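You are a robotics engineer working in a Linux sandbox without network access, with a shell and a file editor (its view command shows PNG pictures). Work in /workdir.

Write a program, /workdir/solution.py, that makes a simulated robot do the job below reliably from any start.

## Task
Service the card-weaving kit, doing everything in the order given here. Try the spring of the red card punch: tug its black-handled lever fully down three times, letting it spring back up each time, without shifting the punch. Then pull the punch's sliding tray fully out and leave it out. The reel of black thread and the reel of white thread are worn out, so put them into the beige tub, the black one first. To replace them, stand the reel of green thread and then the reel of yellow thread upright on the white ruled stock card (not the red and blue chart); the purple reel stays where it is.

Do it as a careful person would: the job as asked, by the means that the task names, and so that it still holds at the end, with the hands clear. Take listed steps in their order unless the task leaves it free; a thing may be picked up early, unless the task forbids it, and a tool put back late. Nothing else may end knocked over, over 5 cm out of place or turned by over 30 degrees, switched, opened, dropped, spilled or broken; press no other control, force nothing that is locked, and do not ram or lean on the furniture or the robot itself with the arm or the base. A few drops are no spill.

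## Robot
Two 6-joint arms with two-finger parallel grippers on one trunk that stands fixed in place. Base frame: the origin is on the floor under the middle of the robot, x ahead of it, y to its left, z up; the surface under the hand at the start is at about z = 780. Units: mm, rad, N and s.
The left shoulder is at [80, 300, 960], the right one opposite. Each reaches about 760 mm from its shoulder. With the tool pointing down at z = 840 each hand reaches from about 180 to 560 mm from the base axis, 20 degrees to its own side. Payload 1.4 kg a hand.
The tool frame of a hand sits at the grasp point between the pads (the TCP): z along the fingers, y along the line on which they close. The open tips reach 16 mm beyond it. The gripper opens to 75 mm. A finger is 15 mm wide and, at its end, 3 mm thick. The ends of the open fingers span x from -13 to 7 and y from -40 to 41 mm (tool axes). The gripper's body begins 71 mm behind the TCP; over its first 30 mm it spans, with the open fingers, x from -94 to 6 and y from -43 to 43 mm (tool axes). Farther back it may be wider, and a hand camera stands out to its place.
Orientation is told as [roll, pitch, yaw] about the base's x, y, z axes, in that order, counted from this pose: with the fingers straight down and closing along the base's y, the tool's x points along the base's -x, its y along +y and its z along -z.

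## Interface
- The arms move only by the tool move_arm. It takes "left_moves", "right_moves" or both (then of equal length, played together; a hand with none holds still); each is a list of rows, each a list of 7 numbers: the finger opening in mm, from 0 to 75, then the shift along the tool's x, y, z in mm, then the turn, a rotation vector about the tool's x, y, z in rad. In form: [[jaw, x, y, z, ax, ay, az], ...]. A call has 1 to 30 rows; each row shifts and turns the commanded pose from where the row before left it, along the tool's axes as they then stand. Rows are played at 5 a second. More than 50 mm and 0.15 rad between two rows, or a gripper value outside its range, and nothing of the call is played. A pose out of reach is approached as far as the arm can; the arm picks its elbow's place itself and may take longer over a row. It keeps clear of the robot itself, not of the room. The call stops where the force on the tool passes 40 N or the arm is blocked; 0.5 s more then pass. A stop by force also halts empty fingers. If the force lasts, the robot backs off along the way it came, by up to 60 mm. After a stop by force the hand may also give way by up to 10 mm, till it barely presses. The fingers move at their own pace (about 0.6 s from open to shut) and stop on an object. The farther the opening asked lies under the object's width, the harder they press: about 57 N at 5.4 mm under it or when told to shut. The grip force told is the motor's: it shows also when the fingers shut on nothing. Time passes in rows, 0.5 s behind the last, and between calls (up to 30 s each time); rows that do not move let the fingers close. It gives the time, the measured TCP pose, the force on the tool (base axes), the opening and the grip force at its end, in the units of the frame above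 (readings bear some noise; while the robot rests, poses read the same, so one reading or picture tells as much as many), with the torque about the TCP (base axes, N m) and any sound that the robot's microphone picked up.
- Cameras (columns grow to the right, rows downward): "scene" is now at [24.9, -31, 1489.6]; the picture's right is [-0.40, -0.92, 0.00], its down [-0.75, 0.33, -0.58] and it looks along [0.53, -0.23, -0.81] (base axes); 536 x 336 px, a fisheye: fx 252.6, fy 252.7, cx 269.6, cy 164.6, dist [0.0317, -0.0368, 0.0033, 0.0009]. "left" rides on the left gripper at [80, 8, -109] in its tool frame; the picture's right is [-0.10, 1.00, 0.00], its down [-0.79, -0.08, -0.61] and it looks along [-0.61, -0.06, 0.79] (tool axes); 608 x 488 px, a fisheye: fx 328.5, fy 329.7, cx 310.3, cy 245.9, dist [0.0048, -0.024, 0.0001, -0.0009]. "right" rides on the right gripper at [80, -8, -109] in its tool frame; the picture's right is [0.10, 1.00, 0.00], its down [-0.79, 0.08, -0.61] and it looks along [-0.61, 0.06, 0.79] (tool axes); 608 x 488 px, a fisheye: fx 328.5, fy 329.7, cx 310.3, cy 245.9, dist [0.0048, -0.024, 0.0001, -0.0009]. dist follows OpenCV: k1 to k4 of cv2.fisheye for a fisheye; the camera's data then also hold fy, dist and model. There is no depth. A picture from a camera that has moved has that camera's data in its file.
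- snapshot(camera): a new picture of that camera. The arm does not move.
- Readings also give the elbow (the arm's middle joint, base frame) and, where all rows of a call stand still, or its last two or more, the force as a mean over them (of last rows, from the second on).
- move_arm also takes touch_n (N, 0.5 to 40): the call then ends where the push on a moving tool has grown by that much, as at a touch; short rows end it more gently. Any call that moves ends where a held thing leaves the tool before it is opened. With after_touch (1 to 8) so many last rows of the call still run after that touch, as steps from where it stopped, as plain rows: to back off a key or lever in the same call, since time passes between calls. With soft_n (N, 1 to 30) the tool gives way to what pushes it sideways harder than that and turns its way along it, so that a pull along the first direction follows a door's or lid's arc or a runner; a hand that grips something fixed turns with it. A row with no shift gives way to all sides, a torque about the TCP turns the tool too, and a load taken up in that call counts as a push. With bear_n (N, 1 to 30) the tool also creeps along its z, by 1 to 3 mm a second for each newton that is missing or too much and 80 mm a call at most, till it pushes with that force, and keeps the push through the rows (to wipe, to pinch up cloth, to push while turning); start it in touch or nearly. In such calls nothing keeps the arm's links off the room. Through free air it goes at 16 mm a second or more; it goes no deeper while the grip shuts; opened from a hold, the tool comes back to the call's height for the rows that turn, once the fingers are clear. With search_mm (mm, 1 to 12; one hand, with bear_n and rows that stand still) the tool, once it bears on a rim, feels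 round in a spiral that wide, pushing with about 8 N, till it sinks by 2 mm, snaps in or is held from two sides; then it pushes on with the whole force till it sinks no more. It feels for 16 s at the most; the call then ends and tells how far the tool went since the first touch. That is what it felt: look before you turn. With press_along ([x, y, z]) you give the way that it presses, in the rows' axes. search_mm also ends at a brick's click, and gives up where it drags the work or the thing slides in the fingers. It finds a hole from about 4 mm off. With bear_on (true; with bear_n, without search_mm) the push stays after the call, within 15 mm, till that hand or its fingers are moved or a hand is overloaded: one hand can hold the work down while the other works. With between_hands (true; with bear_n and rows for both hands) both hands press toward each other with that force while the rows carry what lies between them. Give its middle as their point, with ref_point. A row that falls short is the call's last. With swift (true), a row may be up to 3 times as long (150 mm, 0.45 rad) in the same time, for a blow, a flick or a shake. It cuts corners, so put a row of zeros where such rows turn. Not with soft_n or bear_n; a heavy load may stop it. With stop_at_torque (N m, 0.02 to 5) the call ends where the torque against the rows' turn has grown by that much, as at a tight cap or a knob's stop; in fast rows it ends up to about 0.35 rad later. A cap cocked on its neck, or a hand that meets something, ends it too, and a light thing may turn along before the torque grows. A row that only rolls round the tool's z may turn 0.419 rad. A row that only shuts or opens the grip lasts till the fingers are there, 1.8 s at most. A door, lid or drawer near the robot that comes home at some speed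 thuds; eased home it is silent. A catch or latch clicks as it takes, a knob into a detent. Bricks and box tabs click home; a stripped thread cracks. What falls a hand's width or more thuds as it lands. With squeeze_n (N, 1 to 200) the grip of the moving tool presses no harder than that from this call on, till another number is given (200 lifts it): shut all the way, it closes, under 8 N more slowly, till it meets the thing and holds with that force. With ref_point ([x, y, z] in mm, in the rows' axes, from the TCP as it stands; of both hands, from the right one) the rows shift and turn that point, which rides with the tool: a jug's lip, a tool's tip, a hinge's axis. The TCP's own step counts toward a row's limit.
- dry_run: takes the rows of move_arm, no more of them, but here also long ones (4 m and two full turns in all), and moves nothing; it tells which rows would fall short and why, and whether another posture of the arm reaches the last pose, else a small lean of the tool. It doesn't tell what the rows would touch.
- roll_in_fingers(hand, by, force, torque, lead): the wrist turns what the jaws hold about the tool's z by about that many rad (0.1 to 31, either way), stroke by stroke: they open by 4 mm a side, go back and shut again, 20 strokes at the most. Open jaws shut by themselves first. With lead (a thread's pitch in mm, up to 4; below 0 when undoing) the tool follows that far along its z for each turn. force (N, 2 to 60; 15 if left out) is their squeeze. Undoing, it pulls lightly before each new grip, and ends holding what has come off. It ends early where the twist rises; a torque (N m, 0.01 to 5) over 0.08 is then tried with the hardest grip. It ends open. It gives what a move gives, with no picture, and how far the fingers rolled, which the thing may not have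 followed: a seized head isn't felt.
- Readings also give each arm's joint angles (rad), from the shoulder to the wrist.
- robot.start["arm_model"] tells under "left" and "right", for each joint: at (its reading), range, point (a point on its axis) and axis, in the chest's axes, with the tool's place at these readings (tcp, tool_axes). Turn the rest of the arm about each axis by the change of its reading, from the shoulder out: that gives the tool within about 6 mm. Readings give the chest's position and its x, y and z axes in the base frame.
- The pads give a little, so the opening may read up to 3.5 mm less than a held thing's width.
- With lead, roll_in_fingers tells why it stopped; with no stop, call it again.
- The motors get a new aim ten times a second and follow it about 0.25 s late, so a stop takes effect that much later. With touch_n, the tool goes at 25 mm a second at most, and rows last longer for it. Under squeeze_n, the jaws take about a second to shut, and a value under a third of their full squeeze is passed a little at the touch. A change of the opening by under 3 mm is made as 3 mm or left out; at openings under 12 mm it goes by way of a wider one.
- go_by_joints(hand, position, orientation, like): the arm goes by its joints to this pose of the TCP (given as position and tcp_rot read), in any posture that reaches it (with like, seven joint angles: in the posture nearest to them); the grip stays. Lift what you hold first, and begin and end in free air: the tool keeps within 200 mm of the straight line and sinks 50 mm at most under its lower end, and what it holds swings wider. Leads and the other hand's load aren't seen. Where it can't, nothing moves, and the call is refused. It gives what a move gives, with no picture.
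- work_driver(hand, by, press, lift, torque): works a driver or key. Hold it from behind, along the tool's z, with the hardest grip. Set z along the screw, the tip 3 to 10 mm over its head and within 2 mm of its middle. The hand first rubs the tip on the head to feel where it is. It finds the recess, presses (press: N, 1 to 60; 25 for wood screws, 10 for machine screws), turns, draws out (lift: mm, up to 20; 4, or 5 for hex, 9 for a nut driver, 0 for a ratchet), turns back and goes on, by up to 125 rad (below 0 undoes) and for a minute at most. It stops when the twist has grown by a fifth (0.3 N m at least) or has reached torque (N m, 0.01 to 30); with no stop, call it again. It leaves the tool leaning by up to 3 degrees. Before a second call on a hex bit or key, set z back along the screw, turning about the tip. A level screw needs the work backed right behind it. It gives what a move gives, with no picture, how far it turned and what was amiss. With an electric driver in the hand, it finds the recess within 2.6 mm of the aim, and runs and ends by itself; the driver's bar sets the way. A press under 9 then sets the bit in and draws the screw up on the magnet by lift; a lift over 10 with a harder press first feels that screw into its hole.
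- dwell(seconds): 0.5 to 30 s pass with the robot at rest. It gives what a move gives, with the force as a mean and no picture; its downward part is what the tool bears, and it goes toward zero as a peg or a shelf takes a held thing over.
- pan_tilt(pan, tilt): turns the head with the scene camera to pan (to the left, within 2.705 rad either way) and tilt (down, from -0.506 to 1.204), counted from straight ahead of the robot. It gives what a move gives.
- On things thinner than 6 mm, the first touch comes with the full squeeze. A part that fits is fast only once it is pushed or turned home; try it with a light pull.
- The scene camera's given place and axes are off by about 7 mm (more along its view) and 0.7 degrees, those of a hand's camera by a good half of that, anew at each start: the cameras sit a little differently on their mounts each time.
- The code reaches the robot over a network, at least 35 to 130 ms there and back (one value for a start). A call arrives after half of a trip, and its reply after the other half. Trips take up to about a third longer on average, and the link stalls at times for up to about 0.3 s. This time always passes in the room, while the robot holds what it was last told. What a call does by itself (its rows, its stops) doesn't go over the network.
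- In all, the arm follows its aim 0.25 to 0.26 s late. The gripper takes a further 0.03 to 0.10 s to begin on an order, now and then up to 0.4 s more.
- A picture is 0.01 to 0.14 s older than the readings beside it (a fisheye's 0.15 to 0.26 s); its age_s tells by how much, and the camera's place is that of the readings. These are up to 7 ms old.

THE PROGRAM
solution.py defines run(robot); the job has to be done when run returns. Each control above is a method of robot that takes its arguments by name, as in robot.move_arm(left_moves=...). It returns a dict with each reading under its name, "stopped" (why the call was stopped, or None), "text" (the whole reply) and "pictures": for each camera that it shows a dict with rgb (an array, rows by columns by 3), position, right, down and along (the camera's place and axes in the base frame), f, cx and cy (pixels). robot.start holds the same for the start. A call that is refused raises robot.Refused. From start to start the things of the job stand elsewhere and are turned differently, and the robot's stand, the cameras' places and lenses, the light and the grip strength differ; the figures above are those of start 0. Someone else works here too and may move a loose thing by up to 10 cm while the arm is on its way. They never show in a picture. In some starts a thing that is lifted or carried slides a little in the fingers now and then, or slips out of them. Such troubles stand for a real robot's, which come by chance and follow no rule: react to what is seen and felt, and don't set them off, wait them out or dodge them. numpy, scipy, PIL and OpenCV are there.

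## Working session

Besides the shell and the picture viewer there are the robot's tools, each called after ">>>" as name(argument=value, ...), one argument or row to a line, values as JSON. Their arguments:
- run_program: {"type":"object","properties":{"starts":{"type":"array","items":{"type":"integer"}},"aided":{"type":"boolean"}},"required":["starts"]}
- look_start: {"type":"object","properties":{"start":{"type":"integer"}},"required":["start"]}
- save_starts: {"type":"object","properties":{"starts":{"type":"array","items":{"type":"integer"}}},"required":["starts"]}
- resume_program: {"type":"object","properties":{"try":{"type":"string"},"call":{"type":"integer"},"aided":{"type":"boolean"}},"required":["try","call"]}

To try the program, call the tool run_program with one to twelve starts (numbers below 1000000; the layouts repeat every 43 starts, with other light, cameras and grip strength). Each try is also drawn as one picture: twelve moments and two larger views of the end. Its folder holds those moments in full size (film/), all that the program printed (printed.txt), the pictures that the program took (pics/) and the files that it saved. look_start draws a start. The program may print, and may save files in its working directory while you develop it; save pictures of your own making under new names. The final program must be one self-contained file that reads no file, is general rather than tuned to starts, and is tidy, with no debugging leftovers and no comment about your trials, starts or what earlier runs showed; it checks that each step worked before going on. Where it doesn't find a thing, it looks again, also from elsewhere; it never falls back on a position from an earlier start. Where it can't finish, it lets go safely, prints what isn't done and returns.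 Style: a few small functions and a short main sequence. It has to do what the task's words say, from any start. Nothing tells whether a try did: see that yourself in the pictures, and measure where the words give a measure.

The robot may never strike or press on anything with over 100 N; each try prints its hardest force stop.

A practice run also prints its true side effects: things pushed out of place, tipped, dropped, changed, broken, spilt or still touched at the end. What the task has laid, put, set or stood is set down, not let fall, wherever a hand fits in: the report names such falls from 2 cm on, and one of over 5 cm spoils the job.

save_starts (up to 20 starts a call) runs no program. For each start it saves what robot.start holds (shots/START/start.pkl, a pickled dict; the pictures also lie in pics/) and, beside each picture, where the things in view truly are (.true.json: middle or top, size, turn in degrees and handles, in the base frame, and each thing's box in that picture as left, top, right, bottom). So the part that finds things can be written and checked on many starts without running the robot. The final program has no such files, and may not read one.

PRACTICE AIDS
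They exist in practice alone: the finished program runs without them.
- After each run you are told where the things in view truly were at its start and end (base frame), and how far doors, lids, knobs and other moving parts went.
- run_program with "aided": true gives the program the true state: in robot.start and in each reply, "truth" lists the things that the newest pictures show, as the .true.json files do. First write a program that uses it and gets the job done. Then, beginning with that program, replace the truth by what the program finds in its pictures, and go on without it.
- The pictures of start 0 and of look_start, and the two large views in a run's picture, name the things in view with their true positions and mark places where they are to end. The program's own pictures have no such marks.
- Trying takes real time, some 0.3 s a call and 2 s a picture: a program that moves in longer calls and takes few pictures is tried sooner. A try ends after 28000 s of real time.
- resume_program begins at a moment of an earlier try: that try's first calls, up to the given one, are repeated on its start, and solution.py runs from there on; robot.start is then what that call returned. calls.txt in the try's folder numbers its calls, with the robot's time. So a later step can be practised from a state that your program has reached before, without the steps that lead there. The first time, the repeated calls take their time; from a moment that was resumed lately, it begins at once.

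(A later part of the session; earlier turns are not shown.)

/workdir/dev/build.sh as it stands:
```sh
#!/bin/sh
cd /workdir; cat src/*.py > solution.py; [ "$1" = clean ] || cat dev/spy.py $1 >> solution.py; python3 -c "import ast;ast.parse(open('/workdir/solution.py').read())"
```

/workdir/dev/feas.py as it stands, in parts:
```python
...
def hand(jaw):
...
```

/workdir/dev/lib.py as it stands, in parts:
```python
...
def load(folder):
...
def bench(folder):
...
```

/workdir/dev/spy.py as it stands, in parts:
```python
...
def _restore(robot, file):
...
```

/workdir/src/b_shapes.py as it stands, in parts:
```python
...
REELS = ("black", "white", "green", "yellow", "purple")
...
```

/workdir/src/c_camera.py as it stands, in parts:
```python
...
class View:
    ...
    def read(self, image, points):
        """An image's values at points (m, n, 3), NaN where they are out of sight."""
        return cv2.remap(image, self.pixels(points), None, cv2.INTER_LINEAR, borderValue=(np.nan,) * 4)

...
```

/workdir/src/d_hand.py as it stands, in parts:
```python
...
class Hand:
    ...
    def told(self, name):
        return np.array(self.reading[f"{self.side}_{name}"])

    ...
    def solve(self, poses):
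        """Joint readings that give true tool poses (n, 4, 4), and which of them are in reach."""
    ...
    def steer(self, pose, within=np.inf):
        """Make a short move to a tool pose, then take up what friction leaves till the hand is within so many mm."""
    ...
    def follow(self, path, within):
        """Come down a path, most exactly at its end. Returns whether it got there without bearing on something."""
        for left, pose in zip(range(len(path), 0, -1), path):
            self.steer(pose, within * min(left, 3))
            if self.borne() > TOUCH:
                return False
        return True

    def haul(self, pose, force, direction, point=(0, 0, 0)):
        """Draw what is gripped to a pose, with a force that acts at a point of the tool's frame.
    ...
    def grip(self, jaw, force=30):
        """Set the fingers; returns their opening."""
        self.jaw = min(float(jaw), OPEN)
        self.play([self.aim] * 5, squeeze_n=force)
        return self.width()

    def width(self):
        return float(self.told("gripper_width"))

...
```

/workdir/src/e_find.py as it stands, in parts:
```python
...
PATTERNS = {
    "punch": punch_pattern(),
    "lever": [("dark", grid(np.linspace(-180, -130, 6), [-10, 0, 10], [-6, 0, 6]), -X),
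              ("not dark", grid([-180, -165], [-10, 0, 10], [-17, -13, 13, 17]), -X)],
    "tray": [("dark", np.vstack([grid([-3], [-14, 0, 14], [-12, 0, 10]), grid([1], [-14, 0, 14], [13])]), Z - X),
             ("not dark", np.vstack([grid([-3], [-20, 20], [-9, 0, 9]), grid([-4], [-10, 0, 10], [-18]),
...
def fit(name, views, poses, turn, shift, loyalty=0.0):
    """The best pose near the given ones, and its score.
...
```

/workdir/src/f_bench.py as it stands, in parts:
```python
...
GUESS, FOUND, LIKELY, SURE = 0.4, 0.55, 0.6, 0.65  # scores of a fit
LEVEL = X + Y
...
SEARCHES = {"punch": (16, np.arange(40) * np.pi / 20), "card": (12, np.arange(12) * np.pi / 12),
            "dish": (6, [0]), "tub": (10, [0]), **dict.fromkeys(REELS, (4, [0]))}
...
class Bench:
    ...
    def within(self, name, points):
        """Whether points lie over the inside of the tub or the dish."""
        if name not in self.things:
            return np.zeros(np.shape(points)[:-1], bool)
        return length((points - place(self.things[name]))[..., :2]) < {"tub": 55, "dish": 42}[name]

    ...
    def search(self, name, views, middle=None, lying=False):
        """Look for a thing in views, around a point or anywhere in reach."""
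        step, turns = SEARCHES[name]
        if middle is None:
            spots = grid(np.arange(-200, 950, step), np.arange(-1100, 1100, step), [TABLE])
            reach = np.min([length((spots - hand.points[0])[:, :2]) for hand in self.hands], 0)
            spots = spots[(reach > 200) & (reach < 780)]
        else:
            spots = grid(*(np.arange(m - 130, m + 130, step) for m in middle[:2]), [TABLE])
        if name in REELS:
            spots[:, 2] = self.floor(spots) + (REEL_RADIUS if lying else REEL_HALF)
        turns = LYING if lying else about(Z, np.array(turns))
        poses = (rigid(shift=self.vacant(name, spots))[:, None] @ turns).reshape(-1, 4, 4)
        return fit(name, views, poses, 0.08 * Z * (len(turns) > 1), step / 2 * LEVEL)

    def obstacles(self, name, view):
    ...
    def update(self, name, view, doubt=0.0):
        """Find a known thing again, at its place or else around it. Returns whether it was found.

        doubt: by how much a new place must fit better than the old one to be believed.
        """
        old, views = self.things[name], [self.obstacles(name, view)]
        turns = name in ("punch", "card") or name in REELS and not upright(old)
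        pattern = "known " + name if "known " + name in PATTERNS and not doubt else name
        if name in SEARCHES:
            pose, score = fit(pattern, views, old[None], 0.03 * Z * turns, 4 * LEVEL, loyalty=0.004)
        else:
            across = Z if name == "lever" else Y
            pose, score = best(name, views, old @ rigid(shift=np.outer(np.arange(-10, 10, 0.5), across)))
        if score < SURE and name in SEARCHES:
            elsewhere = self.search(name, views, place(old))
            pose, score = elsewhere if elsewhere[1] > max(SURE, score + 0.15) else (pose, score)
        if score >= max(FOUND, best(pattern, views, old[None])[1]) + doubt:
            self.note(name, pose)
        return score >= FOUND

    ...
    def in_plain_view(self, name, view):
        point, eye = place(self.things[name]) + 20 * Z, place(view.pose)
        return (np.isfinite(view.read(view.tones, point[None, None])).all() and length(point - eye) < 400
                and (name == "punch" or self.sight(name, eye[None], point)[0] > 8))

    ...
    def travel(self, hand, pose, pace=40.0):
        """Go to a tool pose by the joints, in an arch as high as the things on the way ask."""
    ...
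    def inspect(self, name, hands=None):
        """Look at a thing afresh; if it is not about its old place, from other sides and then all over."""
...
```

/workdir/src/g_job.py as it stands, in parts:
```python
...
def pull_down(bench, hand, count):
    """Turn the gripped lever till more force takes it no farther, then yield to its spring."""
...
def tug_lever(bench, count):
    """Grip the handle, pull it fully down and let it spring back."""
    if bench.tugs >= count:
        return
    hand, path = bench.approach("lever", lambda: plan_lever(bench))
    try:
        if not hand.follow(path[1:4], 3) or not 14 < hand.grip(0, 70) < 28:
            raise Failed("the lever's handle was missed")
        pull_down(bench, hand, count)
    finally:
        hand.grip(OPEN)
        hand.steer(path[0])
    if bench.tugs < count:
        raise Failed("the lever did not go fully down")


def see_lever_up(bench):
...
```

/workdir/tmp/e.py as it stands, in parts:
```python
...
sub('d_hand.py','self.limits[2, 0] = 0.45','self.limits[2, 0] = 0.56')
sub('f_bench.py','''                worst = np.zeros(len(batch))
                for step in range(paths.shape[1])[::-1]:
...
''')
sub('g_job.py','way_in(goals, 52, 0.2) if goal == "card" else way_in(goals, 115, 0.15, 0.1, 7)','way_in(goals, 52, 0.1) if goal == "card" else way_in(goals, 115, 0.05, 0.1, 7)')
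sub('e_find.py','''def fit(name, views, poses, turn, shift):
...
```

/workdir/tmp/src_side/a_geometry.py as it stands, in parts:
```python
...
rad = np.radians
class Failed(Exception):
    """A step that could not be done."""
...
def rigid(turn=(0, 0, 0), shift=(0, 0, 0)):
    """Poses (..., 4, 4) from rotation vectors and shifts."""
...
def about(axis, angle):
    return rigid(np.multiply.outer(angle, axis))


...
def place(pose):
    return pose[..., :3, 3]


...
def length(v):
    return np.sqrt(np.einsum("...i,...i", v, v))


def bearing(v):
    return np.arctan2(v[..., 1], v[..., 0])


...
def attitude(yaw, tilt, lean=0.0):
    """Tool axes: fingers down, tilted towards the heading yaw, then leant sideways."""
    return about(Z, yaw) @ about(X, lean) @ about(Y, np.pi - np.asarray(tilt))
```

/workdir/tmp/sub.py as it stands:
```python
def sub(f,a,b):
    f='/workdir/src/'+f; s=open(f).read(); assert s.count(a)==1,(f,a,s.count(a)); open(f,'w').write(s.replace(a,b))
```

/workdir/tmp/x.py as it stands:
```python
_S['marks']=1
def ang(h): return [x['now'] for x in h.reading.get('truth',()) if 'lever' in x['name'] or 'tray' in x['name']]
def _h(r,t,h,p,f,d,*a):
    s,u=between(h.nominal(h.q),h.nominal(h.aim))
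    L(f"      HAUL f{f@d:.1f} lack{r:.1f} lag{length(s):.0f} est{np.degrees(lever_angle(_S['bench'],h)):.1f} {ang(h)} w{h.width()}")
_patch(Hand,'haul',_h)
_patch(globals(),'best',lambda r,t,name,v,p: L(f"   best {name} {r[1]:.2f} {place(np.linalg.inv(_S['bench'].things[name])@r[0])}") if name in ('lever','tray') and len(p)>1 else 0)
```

```bash
cd /workdir; python3 - <<'P'
import sys; sys.path.insert(0,'tmp')
from sub import sub
sub('f_bench.py','''        return fit(name, views, poses, 0.08 * Z * (len(turns) > 1), step / 2 * LEVEL)
''','''        pattern = "known punch" if name == "punch" and self.pulled else name
        return fit(pattern, views, poses, 0.08 * Z * (len(turns) > 1), step / 2 * LEVEL)
''')
sub('f_bench.py','''        pattern = "known " + name if "known " + name in PATTERNS and not doubt else name
''','''        pattern = "known " + name if name == "punch" or name in REELS and not doubt else name
''')
sub('f_bench.py','''        if score < SURE and name in SEARCHES:
''','''        if name in SEARCHES and score < SURE - 1.6 * doubt:
''')
sub('g_job.py','''        if not hand.follow(path[1:4], 3) or not 14 < hand.grip(0, 70) < 28:
            raise Failed("the lever's handle was missed")
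        pull_down(bench, hand, count)
''','''        if hand.follow(path[1:4], 3) and 14 < hand.grip(0, 70) < 28:
            pull_down(bench, hand, count)
''')
sub('g_job.py','''    if bench.tugs < count:
        raise Failed("the lever did not go fully down")
''','''    if bench.tugs < count:
        bench.inspect("tray")  # shows the whole punch
        raise Failed("the lever was missed or did not go fully down")
''')
P
cat > dev/jumps.py <<'P'
# replay the updates on stored views; print the jumps and how they compare with the truth
exec(open('/workdir/dev/lib.py').read())
np.set_printoptions(precision=0,suppress=True)
KIND={'punch':'card punch','tub':'waste tub','dish':'bead dish','card':'pasteboard stock card',**dict.fromkeys(REELS,'thread spool')}
for f in sys.argv[1:]:
    b=bench(f); print(f); ns=sorted(b.raw['truths']); n=0
    for i,v in enumerate(b.views):
        T=v.log['things']
        if len(T)<8: continue
        v.pose=v.log['pose']; v.hand.held=v.log['held']; v.hand.load=v.log['load']
        now=[t['now'] for n in ns if n<=v.log['n'] for t in b.raw['truths'][n] if t['name']=='card punch tray']; b.pulled=now[-1] if now else 0
        truth=b.raw['truths'].get(v.log['n'],[])
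        for name in SEARCHES:
            b.things=dict(T)
            if name not in T or not b.in_plain_view(name,v) or name in REELS and b.within('tub',place(T[name])): continue
            b.update(name,v,doubt=0.1); n+=1
            d=place(b.things[name]-T[name])
            if length(d)>5:
                e=lambda p:min([length((place(p)-t['centre'])[:2]) for t in truth if t['name']==KIND[name]],default=-1)
                print(f"  view {i} {name} jump {d} error {e(T[name]):.0f} -> {e(b.things[name]):.0f}")
    print('  updates',n)
P
python3 dev/jumps.py runs/041_start20 runs/041_start12 runs/038_start24 runs/038_start20 runs/037_start4 runs/037_start24 runs/033_start19 runs/033_start4 2>&1 | cut -c1-150
```

```text
runs/041_start20
  view 29 white jump [ 12. -12.   0.] error 16 -> 5
  view 42 green jump [11. 71.  0.] error 66 -> 5
  view 44 punch jump [5. 7. 0.] error 9 -> 5
  view 45 punch jump [10.  9.  0.] error 9 -> 6
  updates 116
runs/041_start12
  view 22 punch jump [ 6. -5.  0.] error 2 -> 6
  view 38 punch jump [3. 8. 0.] error 15 -> 8
  view 40 punch jump [10.  5.  0.] error 8 -> 3
  updates 122
runs/038_start24
  updates 91
runs/038_start20
  view 25 card jump [8. 7. 0.] error 19 -> 18
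  view 25 black jump [8. 6. 0.] error 18 -> 17
  view 25 white jump [8. 4. 0.] error 17 -> 15
  view 25 green jump [1. 9. 0.] error 20 -> 25
  view 26 card jump [-7. -5.  0.] error 18 -> 20
  view 27 card jump [5. 3. 0.] error 20 -> 18
  view 27 black jump [7. 2. 0.] error 19 -> 16
  view 27 white jump [6. 3. 0.] error 17 -> 14
  view 29 dish jump [-3.  6.  0.] error 14 -> 19
  view 29 black jump [-18.  -1.   0.] error 9 -> 20
  view 29 white jump [-15.   5.   0.] error 5 -> 20
  view 30 punch jump [ -1. -12.   0.] error 19 -> 16
  view 30 green jump [-3. -5.  0.] error 22 -> 21
  view 36 white jump [-10.   3.   0.] error 9 -> 19
  view 38 dish jump [1. 6. 0.] error 16 -> 19
  view 53 green jump [-0. -6.  0.] error 19 -> 16
  updates 107
runs/037_start4
  updates 12
runs/037_start24
  updates 14
runs/033_start19
  updates 19
runs/033_start4
  updates 65
```

```bash
cd /workdir; dev/build.sh tmp/x.py; rm -rf runs/042_*
```

```text
(no output)
```

>>> run_program(
  starts=[20,4,19],
  aided=true,
)

```text
start 20: the program ran to its end; ended at 670 s after 383 calls; force stops 0; side effects: none; picture: runs/044_start20/film.png
truly, at the start (base frame, mm): card punch lever middle [767.0, 110.0, 932.0], turned to -0.0 degrees (shut 0.0, open 36.0); card punch tray middle [759.0, 110.0, 801.0], slid to 0.0 (shut 0.0, open 120.0); thread spool middle [690.0, -104.0, 805.0], turned -90.0 degrees; waste tub middle [708.0, -412.0, 828.0], turned -95.0 degrees; thread spool middle [690.0, -136.0, 805.0], turned -90.0 degrees; thread spool middle [511.0, -3.0, 801.0], turned 26.0 degrees; pasteboard stock card middle [539.0, -92.0, 780.0], turned 36.0 degrees; thread spool middle [489.0, -292.0, 801.0], turned -91.0 degrees; thread spool middle [580.0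, -420.0, 801.0], turned -90.0 degrees; ink pad middle [570.0, 500.0, 788.0], turned -90.0 degrees; sponge middle [700.0, 350.0, 796.0]; bead dish middle [690.0, -120.0, 796.0], turned -90.0 degrees; rubber stamp middle [730.0, 520.0, 819.0], turned -90.0 degrees; card punch middle [730.0, 110.0, 827.0], turned -90.0 degrees
truly, at the end (base frame, mm): card punch lever middle [766.0, 110.0, 932.0], turned to -0.0 degrees (shut 0.0, open 36.0); card punch tray middle [638.0, 111.0, 801.0], slid to 120.0 (shut 0.0, open 120.0); waste tub middle [709.0, -411.0, 828.0], turned -95.0 degrees; thread spool middle [517.0, -109.0, 802.0], turned 16.0 degrees; pasteboard stock card middle [539.0, -92.0, 780.0], turned 36.0 degrees; thread spool middle [552.0, -82.0, 802.0], turned -72.0 degrees; thread spool middle [580.0, -420.0, 801.0], turned -90.0 degrees; ink pad middle [570.0, 500.0, 788.0], turned -90.0 degrees
truly, parts that move: card punch lever turns from 0 (shut) to 36 (open) degrees: -0 at the start, -0 to 29.4 on the way, -0 at the end; card punch tray slides from 0 (shut) to 120 (open) mm: 0 at the start, 0 to 120 on the way, 120 at the end; bead box lid turns from 0 (shut) to 170 (open) degrees: -0 at the start, -0 to -0 on the way, -0 at the end; card punch ram slides from 0 (shut) to 10 (open) mm: -0 at the start, -0 to 8 on the way, -0 at the end
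calls 383 pictures 53 cpu 75

start 4: the program ran to its end; ended at 611 s after 351 calls; force stops 0; side effects: none; picture: runs/044_start4/film.png
truly, at the start (base frame, mm): card punch lever middle [585.0, -500.0, 932.0], turned to -0.0 degrees (shut 0.0, open 36.0); card punch tray middle [579.0, -494.0, 801.0], slid to 0.0 (shut 0.0, open 120.0); thread spool middle [379.0, -597.0, 805.0], turned -135.0 degrees; waste tub middle [204.0, -813.0, 828.0], turned -147.0 degrees; thread spool middle [356.0, -619.0, 805.0], turned -135.0 degrees; thread spool middle [330.0, -453.0, 801.0], turned -13.0 degrees; pasteboard stock card middle [269.0, -540.0, 780.0], turned 63.0 degrees; thread spool middle [109.0, -642.0, 801.0], turned 150.0 degrees; thread spool middle [78.0, -742.0, 801.0], turned -135.0 degrees; bead dish middle [368.0, -608.0, 796.0], turned -135.0 degrees; threading chart middle [391.0, -787.0, 780.0], its own corners [[415.0, -683.0, 780.0], [287.0, -803.0, 780.0], [367.0, -890.0, 780.0], [496.0, -770.0, 780.0]], 100% lying open; bead box lid middle [278.0, -953.0, 805.0], turned to -0.0 degrees (shut 0.0, open 170.0); red bead box middle [276.0, -955.0, 792.0], turned -136.0 degrees; lace bobbin bag middle [528.0, -716.0, 789.0], turned -135.0 degrees; weaving card middle [438.0, -904.0, 789.0], turned -128.0 degrees; weaving card middle [439.0, -903.0, 788.0], turned -128.0 degrees
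truly, at the end (base frame, mm): card punch lever middle [585.0, -500.0, 932.0], turned to -0.0 degrees (shut 0.0, open 36.0); card punch tray middle [494.0, -409.0, 801.0], slid to 120.0 (shut 0.0, open 120.0); waste tub middle [203.0, -814.0, 828.0], turned -147.0 degrees; thread spool middle [187.0, -843.0, 805.0], turned -120.0 degrees; thread spool middle [283.0, -514.0, 802.0], turned -23.0 degrees; pasteboard stock card middle [269.0, -540.0, 780.0], turned 63.0 degrees; thread spool middle [258.0, -566.0, 802.0], turned -180.0 degrees; blue card blank middle [509.0, -424.0, 800.0], turned -135.0 degrees; bead dish middle [367.0, -608.0, 796.0], turned -135.0 degrees; card punch middle [559.0, -474.0, 827.0], turned -135.0 degrees; card punch ram middle [629.0, -544.0, 839.0], slid to -0.0 (shut 0.0, open 10.0); thread spool middle [78.0, -742.0, 801.0], turned -135.0 degrees; lace bobbin bag middle [528.0, -716.0, 789.0], turned -135.0 degrees; threading chart middle [391.0, -787.0, 780.0], its own corners [[415.0, -683.0, 780.0], [287.0, -803.0, 780.0], [367.0, -890.0, 780.0], [496.0, -770.0, 780.0]], 100% lying open
truly, parts that move: card punch lever turns from 0 (shut) to 36 (open) degrees: -0 at the start, -0 to 29.4 on the way, -0 at the end; card punch tray slides from 0 (shut) to 120 (open) mm: 0 at the start, 0 to 120 on the way, 120 at the end; bead box lid turns from 0 (shut) to 170 (open) degrees: -0 at the start, -0 to -0 on the way, -0 at the end; card punch ram slides from 0 (shut) to 10 (open) mm: -0 at the start, -0 to 8 on the way, -0 at the end
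calls 351 pictures 53 cpu 71

start 19: the program ran to its end; ended at 656 s after 366 calls; force stops 0; side effects: none; picture: runs/044_start19/film.png
truly, at the start (base frame, mm): card punch lever middle [567.0, 260.0, 932.0], turned to -0.0 degrees (shut 0.0, open 36.0); card punch tray middle [559.0, 260.0, 801.0], slid to 0.0 (shut 0.0, open 120.0); thread spool middle [490.0, 46.0, 805.0], turned -90.0 degrees; waste tub middle [518.0, -270.0, 828.0], turned -146.0 degrees; thread spool middle [490.0, 14.0, 805.0], turned -90.0 degrees; thread spool middle [300.0, 142.0, 801.0], turned 57.0 degrees; pasteboard stock card middle [345.0, 58.0, 780.0], turned 166.0 degrees; thread spool middle [381.0, -97.0, 801.0], turned -25.0 degrees; thread spool middle [380.0, -270.0, 801.0], turned -90.0 degrees; card punch middle [530.0, 260.0, 827.0], turned -90.0 degrees; card punch ram middle [629.0, 260.0, 839.0], slid to -0.0 (shut 0.0, open 10.0); sponge middle [500.0, 500.0, 796.0]; bead box lid middle [671.0, -277.0, 805.0], turned to -0.0 degrees (shut 0.0, open 170.0); red bead box middle [671.0, -280.0, 792.0], turned -91.0 degrees; bead dish middle [490.0, 30.0, 796.0], turned -90.0 degrees; threading chart middle [633.0, -80.0, 780.0], its own corners [[577.0, 10.0, 780.0], [571.0, -165.0, 780.0], [689.0, -170.0, 780.0], [695.0, 6.0, 780.0]], 100% lying open
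truly, at the end (base frame, mm): card punch lever middle [567.0, 260.0, 932.0], turned to -0.0 degrees (shut 0.0, open 36.0); card punch tray middle [439.0, 260.0, 801.0], slid to 120.0 (shut 0.0, open 120.0); thread spool middle [541.0, -287.0, 805.0], turned 138.0 degrees; waste tub middle [518.0, -269.0, 828.0], turned -146.0 degrees; thread spool middle [536.0, -242.0, 805.0], turned -118.0 degrees; thread spool middle [316.0, 64.0, 802.0], turned 47.0 degrees; pasteboard stock card middle [345.0, 58.0, 780.0], turned 166.0 degrees; thread spool middle [375.0, 55.0, 802.0], turned -5.0 degrees; thread spool middle [380.0, -270.0, 801.0], turned -90.0 degrees; blue card blank middle [460.0, 260.0, 800.0], turned -90.0 degrees; sponge middle [500.0, 500.0, 796.0]; ink pad middle [370.0, 650.0, 788.0], turned -90.0 degrees; card punch middle [530.0, 260.0, 827.0], turned -90.0 degrees; card punch ram middle [629.0, 260.0, 839.0], slid to -0.0 (shut 0.0, open 10.0); rubber stamp middle [530.0, 670.0, 819.0], turned -90.0 degrees; bead box lid middle [671.0, -277.0, 805.0], turned to -0.0 degrees (shut 0.0, open 170.0)
truly, parts that move: card punch lever turns from 0 (shut) to 36 (open) degrees: -0 at the start, -0 to 29.4 on the way, -0 at the end; card punch tray slides from 0 (shut) to 120 (open) mm: 0 at the start, 0 to 120 on the way, 120 at the end; card punch ram slides from 0 (shut) to 10 (open) mm: -0 at the start, -0 to 8 on the way, -0 at the end; bead box lid turns from 0 (shut) to 170 (open) degrees: -0 at the start, -0 to -0 on the way, -0 at the end
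calls 366 pictures 53 cpu 73
```

```bash
cd /workdir; ls runs | tr '\n' ' '; echo; ls runs/044_start19; grep -l "lever" runs/0[01]*/printed.txt | head -20; ls *.md notes* 2>/dev/null
```

```text
002_start1 004_start0 005_start0 006_start0 006_start2 006_start5 006_start9 007_start0 007_start4 008_start1 008_start11 008_start14 008_start19 008_start20 008_start24 008_start28 008_start3 008_start31 008_start7 009_start11 009_start20 010_start0 010_start14 010_start3 011_start0 012_start0 013_start0 014_start0 015_start0 016_start0 017_start0 018_start0 019_start19 020_start0 021_start1 021_start2 021_start3 021_start4 021_start5 021_start7 022_start2 023_start2 024_start24 024_start5 025_start1 025_start24 025_start4 025_start5 026_start24 027_start24 028_start24 029_start24 030_start24 031_start24 032_start24 033_start19 033_start20 033_start24 033_start4 034_start24 035_start24 036_start24 037_start24 037_start4 038_start20 038_start24 039_start20 040_start20 041_start12 041_start20 043_start20 043_start4 044_start19 044_start20 044_start4 
bench.pkl
calls.txt
film
film.png
log.txt
pics
printed.txt
solution.py
state107.pkl
state131.pkl
state136.pkl
state163.pkl
state216.pkl
state266.pkl
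state307.pkl
state359.pkl
state365.pkl
state366.pkl
state59.pkl
state83.pkl
runs/011_start0/printed.txt
runs/012_start0/printed.txt
runs/017_start0/printed.txt
```

View /workdir/runs/044_start19/film.png

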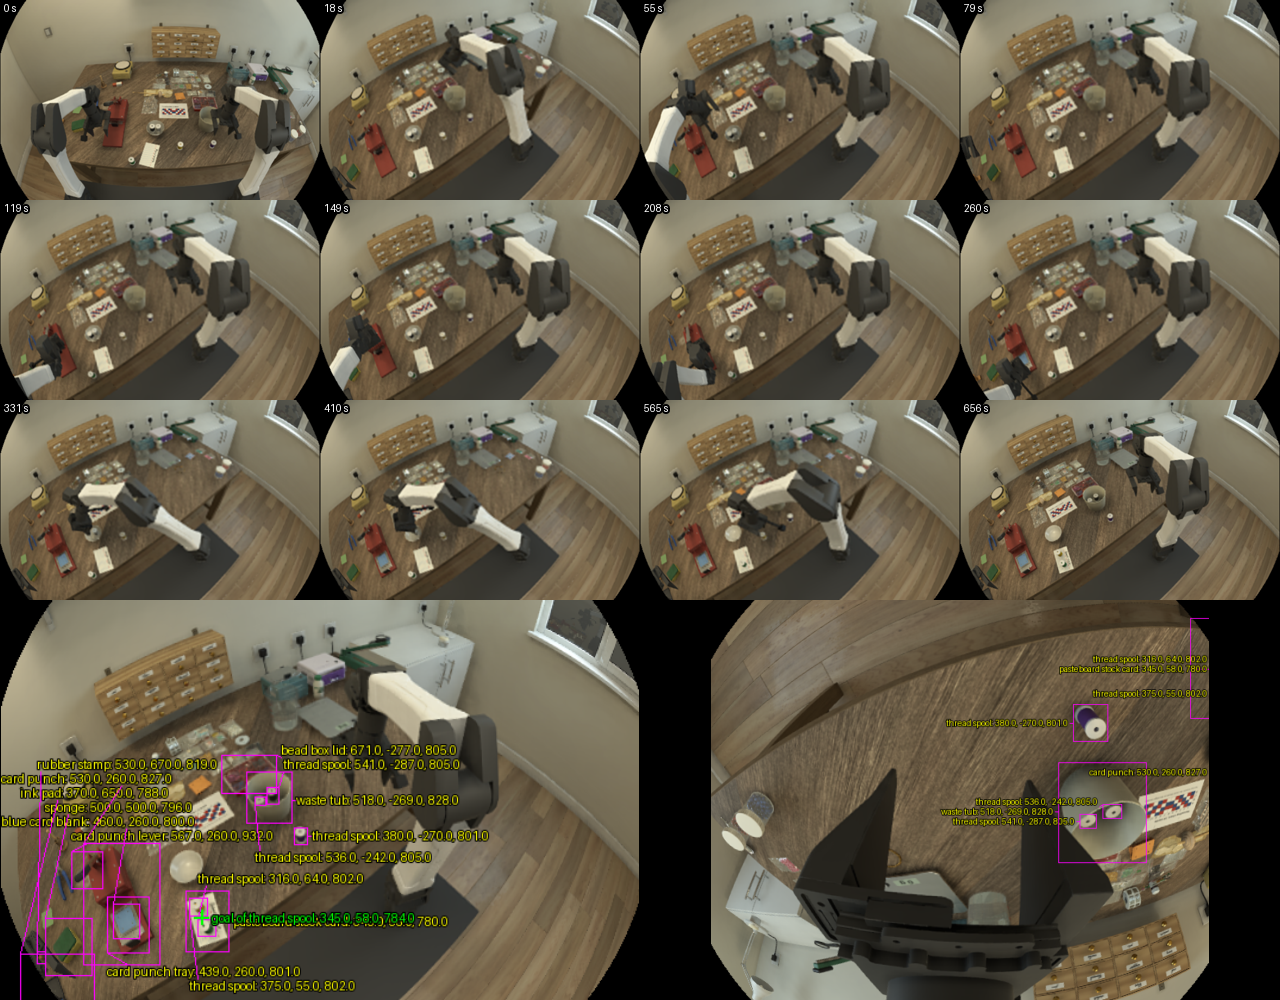

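```bash
cd /workdir; for r in 011 012 013 014 015 016 017 018; do echo "== $r"; tail -n 14 runs/${r}_start0/printed.txt | cut -c1-170; done
```

```text
== 011
    ~~~~^^^^^^^^^^^^^
  File "solution.py", line 1079, in run
    try_spring(bench)
    ~~~~~~~~~~^^^^^^^
  File "solution.py", line 880, in try_spring
    retry(bench, tug_lever)
    ~~~~~^^^^^^^^^^^^^^^^^^
  File "solution.py", line 1068, in retry
    return step(bench, *arguments)
  File "solution.py", line 863, in tug_lever
    raise Failed("the lever's handle was missed")
<run_path>.Failed: the lever's handle was missed

calls 149 pictures 25 cpu 21
== 012
y", line 874, in tug_lever
    hand.steer(path[-2])
    ~~~~~~~~~~^^^^^^^^^^
  File "solution.py", line 394, in steer
    self.glide([self.aim + q - self.q], pace=12)
    ~~~~~~~~~~^^^^^^^^^^^^^^^^^^^^^^^^^^^^^^^^^^
  File "solution.py", line 388, in glide
    self.play(np.transpose([np.interp(stops / stops[-1] * done[-1], done, j) for j in fine.T]))
    ~~~~~~~~~^^^^^^^^^^^^^^^^^^^^^^^^^^^^^^^^^^^^^^^^^^^^^^^^^^^^^^^^^^^^^^^^^^^^^^^^^^^^^^^^^^
  File "solution.py", line 376, in play
    raise Failed(f"the {self.side} arm stopped: {self.reading['stopped']}")
<run_path>.Failed: the left arm stopped: stopped in row 5 (left hand): the arm was blocked; the commanded pose is now the measured one

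calls 191 pictures 24 cpu 20
== 013
the left arm stopped: stopped in row 6 (left hand): the arm was blocked; the commanded pose is now the measured one
^^^^^^^^^^^^^^^^^^^^^^^^^
  File "solution.py", line 388, in glide
    self.play(np.transpose([np.interp(stops / stops[-1] * done[-1], done, j) for j in fine.T]))
    ~~~~~~~~~^^^^^^^^^^^^^^^^^^^^^^^^^^^^^^^^^^^^^^^^^^^^^^^^^^^^^^^^^^^^^^^^^^^^^^^^^^^^^^^^^^
  File "solution.py", line 1127, in wrapper
    t = time.process_time(); r = old(*a, **k); after(r, time.process_time() - t, *a, **k); return r
                                 ~~~^^^^^^^^^
  File "solution.py", line 376, in play
    raise Failed(f"the {self.side} arm stopped: {self.reading['stopped']}")
<run_path>.Failed: the left arm stopped: stopped in row 6 (left hand): the arm was blocked; the commanded pose is now the measured one

calls 85 pictures 20 cpu 14
== 014
9392
calls 62 pictures 19 cpu 14
== 015
18 8.6 F9.3 lack 4.0 off 98
24 18.0 F13.3 lack 2.8 off 108
29 23.3 F16.1 lack 2.9 off 113
33 29.9 F19.1 lack 1.7 off 117
36 30.4 F20.8 lack 3.3 off 126
37 31.4 F24.1 lack 3.5 off 138
the left arm stopped: stopped in row 4 (left hand): the arm was blocked; the commanded pose is now the measured one
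19.790717138204315
6 2.8 F3.0 lack 1.2 off 29
12 5.8 F4.2 lack 2.3 off 47
18 9.7 F6.6 lack 3.2 off 71
the left arm stopped: stopped in row 6 (left hand): the arm was blocked; the commanded pose is now the measured one
11.101512050993108
calls 105 pictures 2 cpu 2
== 016
33 30.0 F20.6 lack 1.8 off 96 0.24 [-1.4 -0.2 18.3]
36 30.2 F22.4 lack 3.6 off 107 0.24 [-3.3  0.3 21.4]
38 32.7 F26.1 lack 3.4 off 125 0.27 [-7.3  1.8 24.6]
the left arm stopped: stopped in row 4 (left hand)
6 2.8 F6.0 lack 1.3 off 51 0.17 [1.3 1.  4.4]
12 6.2 F8.8 lack 2.4 off 77 0.25 [ 4.  -0.1  9.9]
18 14.3 F12.8 lack 1.6 off 93 0.29 [-5.9  5.1  9.5]
24 22.4 F15.9 lack 0.7 off 103 0.30 [-6.3  4.6 14.2]
29 27.0 F18.1 lack 1.0 off 107 0.30 [-4.7  0.9 18. ]
33 30.8 F20.6 lack 1.1 off 110 0.28 [-7.3  3.  21.6]
36 31.1 F21.7 lack 2.7 off 114 0.27 [-8.1  1.6 23.6]
38 32.7 F24.4 lack 3.0 off 124 0.28 [-10.1   0.7  25.4]
the left arm stopped: stopped in row 4 (left hand)
calls 111 pictures 2 cpu 2
== 017
[('lever', -0.0), ('tray', 0.0), ('ram', -0.0)]
6 1.3 F6.0 off 62 [0.0, 0.0, 0.0]
12 5.8 F9.5 off 89 [4.0, 0.0, 1.1]
18 14.4 F13.7 off 100 [13.0, 0.0, 3.5]
24 20.9 F16.9 off 102 [20.0, 0.0, 5.4]
29 27.4 F20.1 off 102 [26.6, 0.0, 7.2]
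33 30.0 F22.5 off 103 [29.3, 0.0, 8.0]
36 30.7 F24.3 off 112 [29.3, 0.0, 8.0]
[('lever', 29.3), ('tray', -0.0), ('ram', 8.0)]
25 None [-12.8   3.6  24.1] 30.5 [29.3, -0.0, 8.0]
30 stopped in row 8 (left hand): the arm was blocked; the commanded pose is now the measured one [-4.1  1.   7.2] 21.8 [21.5, -0.0, 5.9]
30 None [-10.4   1.   21.7] 28.1 [27.8, 0.0, 7.6]
[('lever', 27.9), ('tray', 0.0), ('ram', 7.6)]
calls 91 pictures 4 cpu 3
== 018
119.6 F3.2 lack 0.4 [ 7.1 -4.  -0.2] [-0.0, 120.0, -0.0, 630.0]
120.3 F3.6 lack 1.2 [ 8.2 -5.2 -0.9] [-0.0, 120.0, -0.0, 630.0]
120.6 F4.8 lack 1.1 [ 6.4 -3.1 -0.1] [-0.0, 120.0, -0.0, 630.0]
120.3 F5.9 lack 1.2 [ 8.3 -4.   0. ] [-0.0, 120.0, -0.0, 630.0]
[-0.0, 120.0, -0.0, 630.0]
6 1.3 F6.0 off 64 [0.0, 120.0, 0.0, 630.0]
12 6.2 F9.5 off 89 [4.5, 120.0, 1.2, 630.0]
18 14.8 F13.6 off 99 [13.4, 120.0, 3.7, 630.0]
24 22.1 F16.7 off 98 [21.1, 120.0, 5.7, 630.0]
29 27.5 F19.1 off 98 [26.7, 120.0, 7.3, 630.0]
33 31.6 F21.5 off 93 [30.7, 120.0, 8.4, 630.0]
36 34.0 F22.4 off 94 [33.5, 120.0, 9.1, 630.0]
37 36.7 F23.7 off 98 [36.0, 120.0, 9.8, 630.0]
calls 103 pictures 3 cpu 3
```

```bash
cd /workdir; python3 - <<'P'
import pickle
d=pickle.load(open('runs/044_start19/bench.pkl','rb')); seen={}
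for n,ts in sorted(d['truths'].items()):
    for t in ts:
        if ('punch' in t['name'] or 'blue' in t['name']) and t['name'] not in seen: seen[t['name']]=1; print(n,{k:v for k,v in t.items() if k!='box'})
P
cat tmp/r4.py; sed -n 55,62p runs/044_start19/calls.txt | cut -c1-150
```

```text
1 {'name': 'card punch lever', 'centre': [567.0, 260.0, 932.0], 'handles': [[537.0, 260.0, 969.0]], 'moves': 'turns', 'axis': [0.0, -1.0, 0.0], 'pivot': [650.0, 260.0, 863.0], 'now': -0.0, 'shut_open': [0.0, 36.0]}
1 {'name': 'card punch tray', 'centre': [559.0, 260.0, 801.0], 'handles': [[505.0, 260.0, 816.0]], 'moves': 'slides', 'axis': [-1.0, 0.0, 0.0], 'now': 0.0, 'shut_open': [0.0, 120.0]}
1 {'name': 'card punch', 'centre': [530.0, 260.0, 827.0], 'size': [110.0, 300.0, 95.0], 'yaw': -90.0, 'tilt': 0, 'foot_top_z': [780.0, 875.0]}
1 {'name': 'card punch ram', 'centre': [629.0, 260.0, 839.0], 'moves': 'slides', 'axis': [0.0, 0.0, -1.0], 'now': -0.0, 'shut_open': [0.0, 10.0]}
163 {'name': 'blue card blank', 'centre': [460.0, 260.0, 800.0], 'size': [58.0, 61.0, 1.0], 'yaw': -90.0, 'tilt': 0, 'foot_top_z': [800.0, 801.0]}
exec(open('/workdir/dev/lib.py').read())
for run in sys.argv[1:]:
    b=bench(glob.glob(f'runs/{run}*')[0]); k=0
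    for i,v in enumerate(b.views[16:],16):
        v.pose=v.log['pose']
        if abs(v.log['tool'][2,1])<0.5 or i+1>=len(b.views) or k>=2: continue
        k+=1; P=b.views[i+1].log['things']['lever']
        if run.startswith('033_start4'): P=P@rigid(shift=-3*Z)
        t=v.read(v.tones,carry(P,PATTERNS['lever'][0][1])[None])[0]; o=v.read(v.tones,carry(P,PATTERNS['lever'][1][1])[None])[0]
        print(run,i,'in',np.nanpercentile(t[:,:3],[10,50,90],axis=0).T.round(2).tolist(),'out',np.nanpercentile(o[:,:3],[10,50,90],axis=0).T.round(2).tolist())
55 79.2 s dwell
56 79.4 s snapshot
57 81.9 s move_arm
58 83.0 s dwell
59 83.1 s snapshot
60 98.1 s move_arm
61 99.9 s move_arm
62 101.6 s move_arm
```

```bash
cd /workdir; cat > tmp/hard.py <<'P'
def ang(h): return [x['now'] for x in h.reading.get('truth',()) if 'lever' in x['name'] or 'ram' in x['name']]
def _run(robot):
    b=_restore(robot,'/workdir/runs/044_start19/state59.pkl'); h=_S['hands']['left']
    Lv=b.things['lever']; yaw=bearing(b.things['punch'][:3,0])
    def at(a,up=0): return rigid(shift=place(Lv@about(Y,-a)@rigid(shift=-168*X))+up*Z)@attitude(yaw,rad(-8))
    print(h.solve(np.array([at(0,70),at(0),at(0.5)]))[1])
    b.travel(h,at(0,70)); h.grip(70); h.steer(at(0,30),4); h.steer(at(0,4),3); print('w',h.grip(0,200))
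    F=4
    for a in list(range(3,31,3))+[32]*14:
        up=(Lv@about(Y,-rad(min(a,29))))[:3,2]
        F=3.5+0.45*a if a<32 else F+1.7
        try: lack=h.haul(at(rad(a),4),-F*up,-up)
        except Failed as e: print(e,h.told('wrist_force'),ang(h)); break
        h.reading=robot.dwell(seconds=0.5)
        print(a,f"F{F:.1f} lack{lack:.1f}",h.told('wrist_force'),ang(h),h.width(),[l for l in h.reading['text'].split('\n') if 'sound' in l.lower()])
P
dev/build.sh tmp/hard.py
```

```text
(no output)
```

>>> resume_program(
  try="044_start19",
  call=59,
  aided=true,
)

```text
start 19: the program ran to its end; ended at 151 s after 53 calls; force stops 0; side effects: punch lever is still touched; picture: runs/045_start19/film.png
truly, at the start (base frame, mm): card punch lever middle [567.0, 260.0, 932.0], turned to -0.0 degrees (shut 0.0, open 36.0); card punch tray middle [559.0, 260.0, 801.0], slid to 0.0 (shut 0.0, open 120.0); thread spool middle [490.0, 46.0, 805.0], turned -90.0 degrees; waste tub middle [518.0, -270.0, 828.0], turned -146.0 degrees; thread spool middle [490.0, 14.0, 805.0], turned -90.0 degrees; thread spool middle [300.0, 142.0, 801.0], turned 57.0 degrees; pasteboard stock card middle [345.0, 58.0, 780.0], turned 166.0 degrees; thread spool middle [381.0, -97.0, 801.0], turned -25.0 degrees; thread spool middle [380.0, -270.0, 801.0], turned -90.0 degrees; card punch middle [530.0, 260.0, 827.0], turned -90.0 degrees; card punch ram middle [629.0, 260.0, 839.0], slid to -0.0 (shut 0.0, open 10.0); sponge middle [500.0, 500.0, 796.0]; bead box lid middle [671.0, -277.0, 805.0], turned to -0.0 degrees (shut 0.0, open 170.0); red bead box middle [671.0, -280.0, 792.0], turned -91.0 degrees; bead dish middle [490.0, 30.0, 796.0], turned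 -90.0 degrees; threading chart middle [633.0, -80.0, 780.0], its own corners [[577.0, 10.0, 780.0], [571.0, -165.0, 780.0], [689.0, -170.0, 780.0], [695.0, 6.0, 780.0]], 100% lying open
truly, at the end (base frame, mm): card punch lever middle [544.0, 260.0, 883.0], turned to 29.3 degrees (shut 0.0, open 36.0); card punch tray middle [559.0, 260.0, 801.0], slid to 0.0 (shut 0.0, open 120.0); thread spool middle [490.0, 46.0, 805.0], turned -90.0 degrees; waste tub middle [518.0, -270.0, 828.0], turned -146.0 degrees; thread spool middle [490.0, 14.0, 805.0], turned -90.0 degrees; thread spool middle [300.0, 142.0, 801.0], turned 57.0 degrees; pasteboard stock card middle [345.0, 58.0, 780.0], turned 166.0 degrees; thread spool middle [381.0, -97.0, 801.0], turned -25.0 degrees; card punch middle [530.0, 260.0, 827.0], turned -90.0 degrees; card punch ram middle [629.0, 260.0, 831.0], slid to 8.0 (shut 0.0, open 10.0); bead dish middle [490.0, 30.0, 796.0], turned -90.0 degrees; thread spool middle [380.0, -270.0, 801.0], turned -90.0 degrees; sponge middle [500.0, 500.0, 796.0]; lace bobbin bag middle [679.0, 67.0, 789.0], turned -90.0 degrees; pliers middle [742.0, 453.0, 788.0], turned 10.0 degrees; green card blank middle [640.0, 575.0, 780.0], turned -95.0 degrees
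truly, parts that move: card punch lever turns from 0 (shut) to 36 (open) degrees: -0 at the start, -0 to 29.3 on the way, 29.3 at the end; card punch tray slides from 0 (shut) to 120 (open) mm: 0 at the start, 0 to 0 on the way, 0 at the end; card punch ram slides from 0 (shut) to 10 (open) mm: -0 at the start, -0 to 8 on the way, 8 at the end; bead box lid turns from 0 (shut) to 170 (open) degrees: -0 at the start, -0 to -0 on the way, -0 at the end
[False False False]
w 32.2
3 F4.8 lack-8.6 [5.9 0.1 4.9] [0.3, 0.1] 32.2 []
6 F6.2 lack-7.7 [-4.1  0.2  3.4] [2.1, 0.6] 32.2 []
9 F7.5 lack-8.4 [-3.2  0.2  4.9] [5.6, 1.5] 32.2 []
12 F8.9 lack-7.3 [-3.6  0.   7. ] [7.4, 2.0] 32.2 []
15 F10.2 lack-6.8 [0.9 0.  9.2] [10.1, 2.8] 32.2 []
18 F11.6 lack-6.4 [-4.5  0.2  9. ] [13.0, 3.5] 32.2 []
21 F13.0 lack-4.7 [-4.3  0.9  9.9] [15.0, 4.1] 32.2 []
24 F14.3 lack-4.6 [-4.5  1.  10.2] [18.3, 5.0] 32.2 []
27 F15.7 lack-3.7 [-6.4  2.1 11.7] [20.7, 5.6] 32.2 []
30 F17.0 lack-2.0 [-5.   0.5 13.3] [22.9, 6.2] 31.9 []
32 F18.7 lack-2.9 [-0.9  1.1 15.1] [25.6, 7.0] 31.9 []
32 F20.4 lack-3.5 [-1.4  0.7 14.7] [25.9, 7.0] 31.9 []
32 F22.1 lack-4.6 [ 0.9 -0.4 14.3] [26.8, 7.3] 31.9 []
32 F23.8 lack-4.6 [-2.4  0.8 14.5] [27.0, 7.3] 32.2 []
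32 F25.5 lack-6.3 [-1.2  0.5 15. ] [28.2, 7.7] 32.2 []
32 F27.2 lack-6.8 [-2.3  1.7 15.9] [28.5, 7.7] 32.2 []
32 F28.9 lack-7.8 [ 0.6  1.  16.6] [29.2, 8.0] 32.2 []
32 F30.6 lack-7.9 [ 3.9  0.  18.4] [29.3, 8.0] 31.9 []
32 F32.3 lack-8.0 [ 5.  -0.2 20.3] [29.3, 8.0] 31.9 []
32 F34.0 lack-7.9 [-2.2  0.9 19.3] [29.3, 8.0] 31.9 []
32 F35.7 lack-8.4 [ 2.8 -0.1 20.9] [29.3, 8.0] 31.9 []
32 F37.4 lack-8.3 [ 2.2  0.2 22.1] [29.3, 8.0] 31.9 []
32 F39.1 lack-9.1 [ 2.4 -0.4 24.4] [29.3, 8.0] 31.9 []
32 F40.8 lack-8.8 [ 0.9  0.  24.6] [29.3, 8.0] 31.9 []
calls 112 pictures 0 cpu 1
```

```bash
cd /workdir; sed -i 's/rad(-8)/rad(12)/; s/\[32\]\*14/[32]*24/; s/^    F=4$/    F=4; globals()["LONGEST_LEAD"]=0.3/' tmp/hard.py; sed -i 's/^        print(a,f/        a==32 and print(a,f/' tmp/hard.py; dev/build.sh tmp/hard.py
```

```text
(no output)
```

>>> resume_program(
  try="044_start19",
  call=59,
  aided=true,
)

```text
start 19: the program ran to its end; ended at 176 s after 73 calls; force stops 0; side effects: punch lever is still touched; picture: runs/046_start19/film.png
truly, at the start (base frame, mm): card punch lever middle [567.0, 260.0, 932.0], turned to -0.0 degrees (shut 0.0, open 36.0); card punch tray middle [559.0, 260.0, 801.0], slid to 0.0 (shut 0.0, open 120.0); thread spool middle [490.0, 46.0, 805.0], turned -90.0 degrees; waste tub middle [518.0, -270.0, 828.0], turned -146.0 degrees; thread spool middle [490.0, 14.0, 805.0], turned -90.0 degrees; thread spool middle [300.0, 142.0, 801.0], turned 57.0 degrees; pasteboard stock card middle [345.0, 58.0, 780.0], turned 166.0 degrees; thread spool middle [381.0, -97.0, 801.0], turned -25.0 degrees; thread spool middle [380.0, -270.0, 801.0], turned -90.0 degrees; card punch middle [530.0, 260.0, 827.0],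 turned -90.0 degrees; card punch ram middle [629.0, 260.0, 839.0], slid to -0.0 (shut 0.0, open 10.0); sponge middle [500.0, 500.0, 796.0]; bead box lid middle [671.0, -277.0, 805.0], turned to -0.0 degrees (shut 0.0, open 170.0); red bead box middle [671.0, -280.0, 792.0], turned -91.0 degrees; bead dish middle [490.0, 30.0, 796.0], turned -90.0 degrees; threading chart middle [633.0, -80.0, 780.0], its own corners [[577.0, 10.0, 780.0], [571.0, -165.0, 780.0], [689.0, -170.0, 780.0], [695.0, 6.0, 780.0]], 100% lying open
truly, at the end (base frame, mm): card punch lever middle [547.0, 260.0, 895.0], turned to 22.7 degrees (shut 0.0, open 36.0); card punch tray middle [559.0, 260.0, 801.0], slid to 0.0 (shut 0.0, open 120.0); thread spool middle [490.0, 46.0, 805.0], turned -90.0 degrees; waste tub middle [518.0, -270.0, 828.0], turned -146.0 degrees; thread spool middle [490.0, 14.0, 805.0], turned -90.0 degrees; thread spool middle [300.0, 142.0, 801.0], turned 57.0 degrees; pasteboard stock card middle [345.0, 58.0, 780.0], turned 166.0 degrees; thread spool middle [381.0, -97.0, 801.0], turned -25.0 degrees; card punch middle [530.0, 260.0, 827.0], turned -90.0 degrees; card punch ram middle [629.0, 260.0, 833.0], slid to 6.2 (shut 0.0, open 10.0); thread spool middle [380.0, -270.0, 801.0], turned -90.0 degrees; bead dish middle [490.0, 30.0, 796.0], turned -90.0 degrees; sponge middle [500.0, 500.0, 796.0]; lace bobbin bag middle [679.0, 67.0, 789.0], turned -90.0 degrees; pliers middle [742.0, 453.0, 788.0], turned 10.0 degrees; drop spindle middle [770.0, 79.0, 796.0], turned -13.0 degrees
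truly, parts that move: card punch lever turns from 0 (shut) to 36 (open) degrees: -0 at the start, -0 to 29.4 on the way, 22.7 at the end; card punch tray slides from 0 (shut) to 120 (open) mm: 0 at the start, 0 to 0 on the way, 0 at the end; card punch ram slides from 0 (shut) to 10 (open) mm: -0 at the start, -0 to 8 on the way, 6.2 at the end; bead box lid turns from 0 (shut) to 170 (open) degrees: -0 at the start, -0 to -0 on the way, -0 at the end
[False False  True]
w 33.6
32 F18.7 lack3.2 [-1.6  1.6 16.7] [27.0, 7.4] 33.8 []
32 F20.4 lack2.4 [ 1.6  0.6 18.2] [27.9, 7.6] 33.8 []
32 F22.1 lack1.5 [-1.2  0.8 17.3] [28.8, 7.8] 33.8 []
32 F23.8 lack1.0 [ 2.4  0.9 17.9] [29.3, 8.0] 33.8 []
32 F25.5 lack0.7 [ 0.5  0.4 18.4] [29.2, 8.0] 33.8 []
32 F27.2 lack0.2 [ 1.6  0.4 19.7] [29.2, 8.0] 33.8 []
32 F28.9 lack0.3 [ 4.4 -0.1 22.1] [29.3, 8.0] 33.8 []
32 F30.6 lack0.3 [ 1.6  0.  22.6] [29.3, 8.0] 33.8 []
32 F32.3 lack0.0 [ 0.9  1.1 22.4] [29.3, 8.0] 33.8 []
32 F34.0 lack0.1 [ 5.2 -0.1 24.7] [29.3, 8.0] 33.8 []
32 F35.7 lack-1.4 [ 3.1  0.4 24.5] [29.3, 8.0] 33.8 []
32 F37.4 lack-0.6 [ 8.2 -0.2 26.7] [29.3, 8.0] 33.8 []
32 F39.1 lack-1.6 [ 6.1  1.1 26.5] [29.3, 8.0] 33.8 []
32 F40.8 lack-1.6 [ 3.2 -0.4 26.4] [29.3, 8.0] 33.8 []
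32 F42.5 lack-1.8 [ 6.4  0.2 28.6] [29.3, 8.0] 33.8 []
32 F44.2 lack-1.7 [ 4.   0.5 29.1] [29.3, 8.0] 33.8 []
32 F45.9 lack-1.7 [-1.5 -1.1  7.2] [25.1, 6.8] 33.6 []
32 F47.6 lack7.0 [-1.9  0.8 12. ] [23.3, 6.3] 33.8 []
32 F49.3 lack7.2 [-3.9  0.2 12.1] [23.0, 6.3] 33.8 []
32 F51.0 lack7.1 [ 1.1  0.4 14.8] [23.0, 6.3] 33.8 []
32 F52.7 lack7.2 [-0.1  0.4 14.9] [22.8, 6.2] 33.8 []
32 F54.4 lack6.9 [-1.1 -0.3 15.5] [22.8, 6.2] 33.8 []
32 F56.1 lack7.2 [-5.3  0.3 15.1] [22.7, 6.2] 33.8 []
32 F57.8 lack6.9 [-0.9  0.2 16.4] [22.7, 6.2] 33.8 []
calls 132 pictures 0 cpu 1
```

```bash
cd /workdir; dev/build.sh tmp/x.py; cat > dev/verdict.py <<'P'
# per-run summary from the logged truth: lever tugs, tray, reels, release heights, messages
import sys,pickle,re,numpy as np
for f in sys.argv[1:]:
    log=open(f+'/log.txt').read().split('\n'); out=[]
    try: d=pickle.load(open(f+'/bench.pkl','rb'))
    except Exception: print(f,'no dump'); continue
    ts=d['truths'] or {}; lev=[t['now'] for n in sorted(ts) for t in ts[n] if t['name']=='card punch lever']
    tugs=0; up=True
    for a in lev:
        if up and a>29.0: tugs+=1; up=False
        if a<2: up=True
    rel=[]; last=None
    for l in log:
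        m=re.search(r'foot (\d+)',l)
        if 'let_go' in l and last: rel.append(last); last=None
        elif m: last=re.search(r'tilt (\S+) foot (\d+)',l).group(1,2)
    tray=[re.search(r'best tray (\S+) \[\s*(\S+)',l).group(1,2) for l in log if 'best tray' in l]
    moved=[l[l.index('MOVED'):][:50] for l in log if 'MOVED' in l]
    snd=[l[l.index('|'):][:60] for l in log if l.startswith('#') and '|' in l]
    print(f,'tugs',tugs,'| tray',tray[-1:], '| released',' '.join(f"{int(z)-780}mm/{t}" for t,z in rel),'|',moved,snd,'|',open(f+'/printed.txt').read().strip().replace('\n','; ')[:300])
P
python3 dev/verdict.py runs/044_*
```

```text
runs/044_start19 tugs 3 | tray [('0.70', '0.')] | released 8mm/0/0 16mm/5/5 1mm/0/0 1mm/0/1 | [] [] | calls 366 pictures 53 cpu 73
runs/044_start20 tugs 3 | tray [('0.68', '1.')] | released 29mm/13/18 34mm/25/25 1mm/0/0 1mm/0/0 | [] [] | calls 383 pictures 53 cpu 75
runs/044_start4 tugs 3 | tray [('0.70', '0.')] | released 5mm/10/10 17mm/15/15 1mm/0/0 1mm/0/0 | [] [] | calls 351 pictures 53 cpu 71
```

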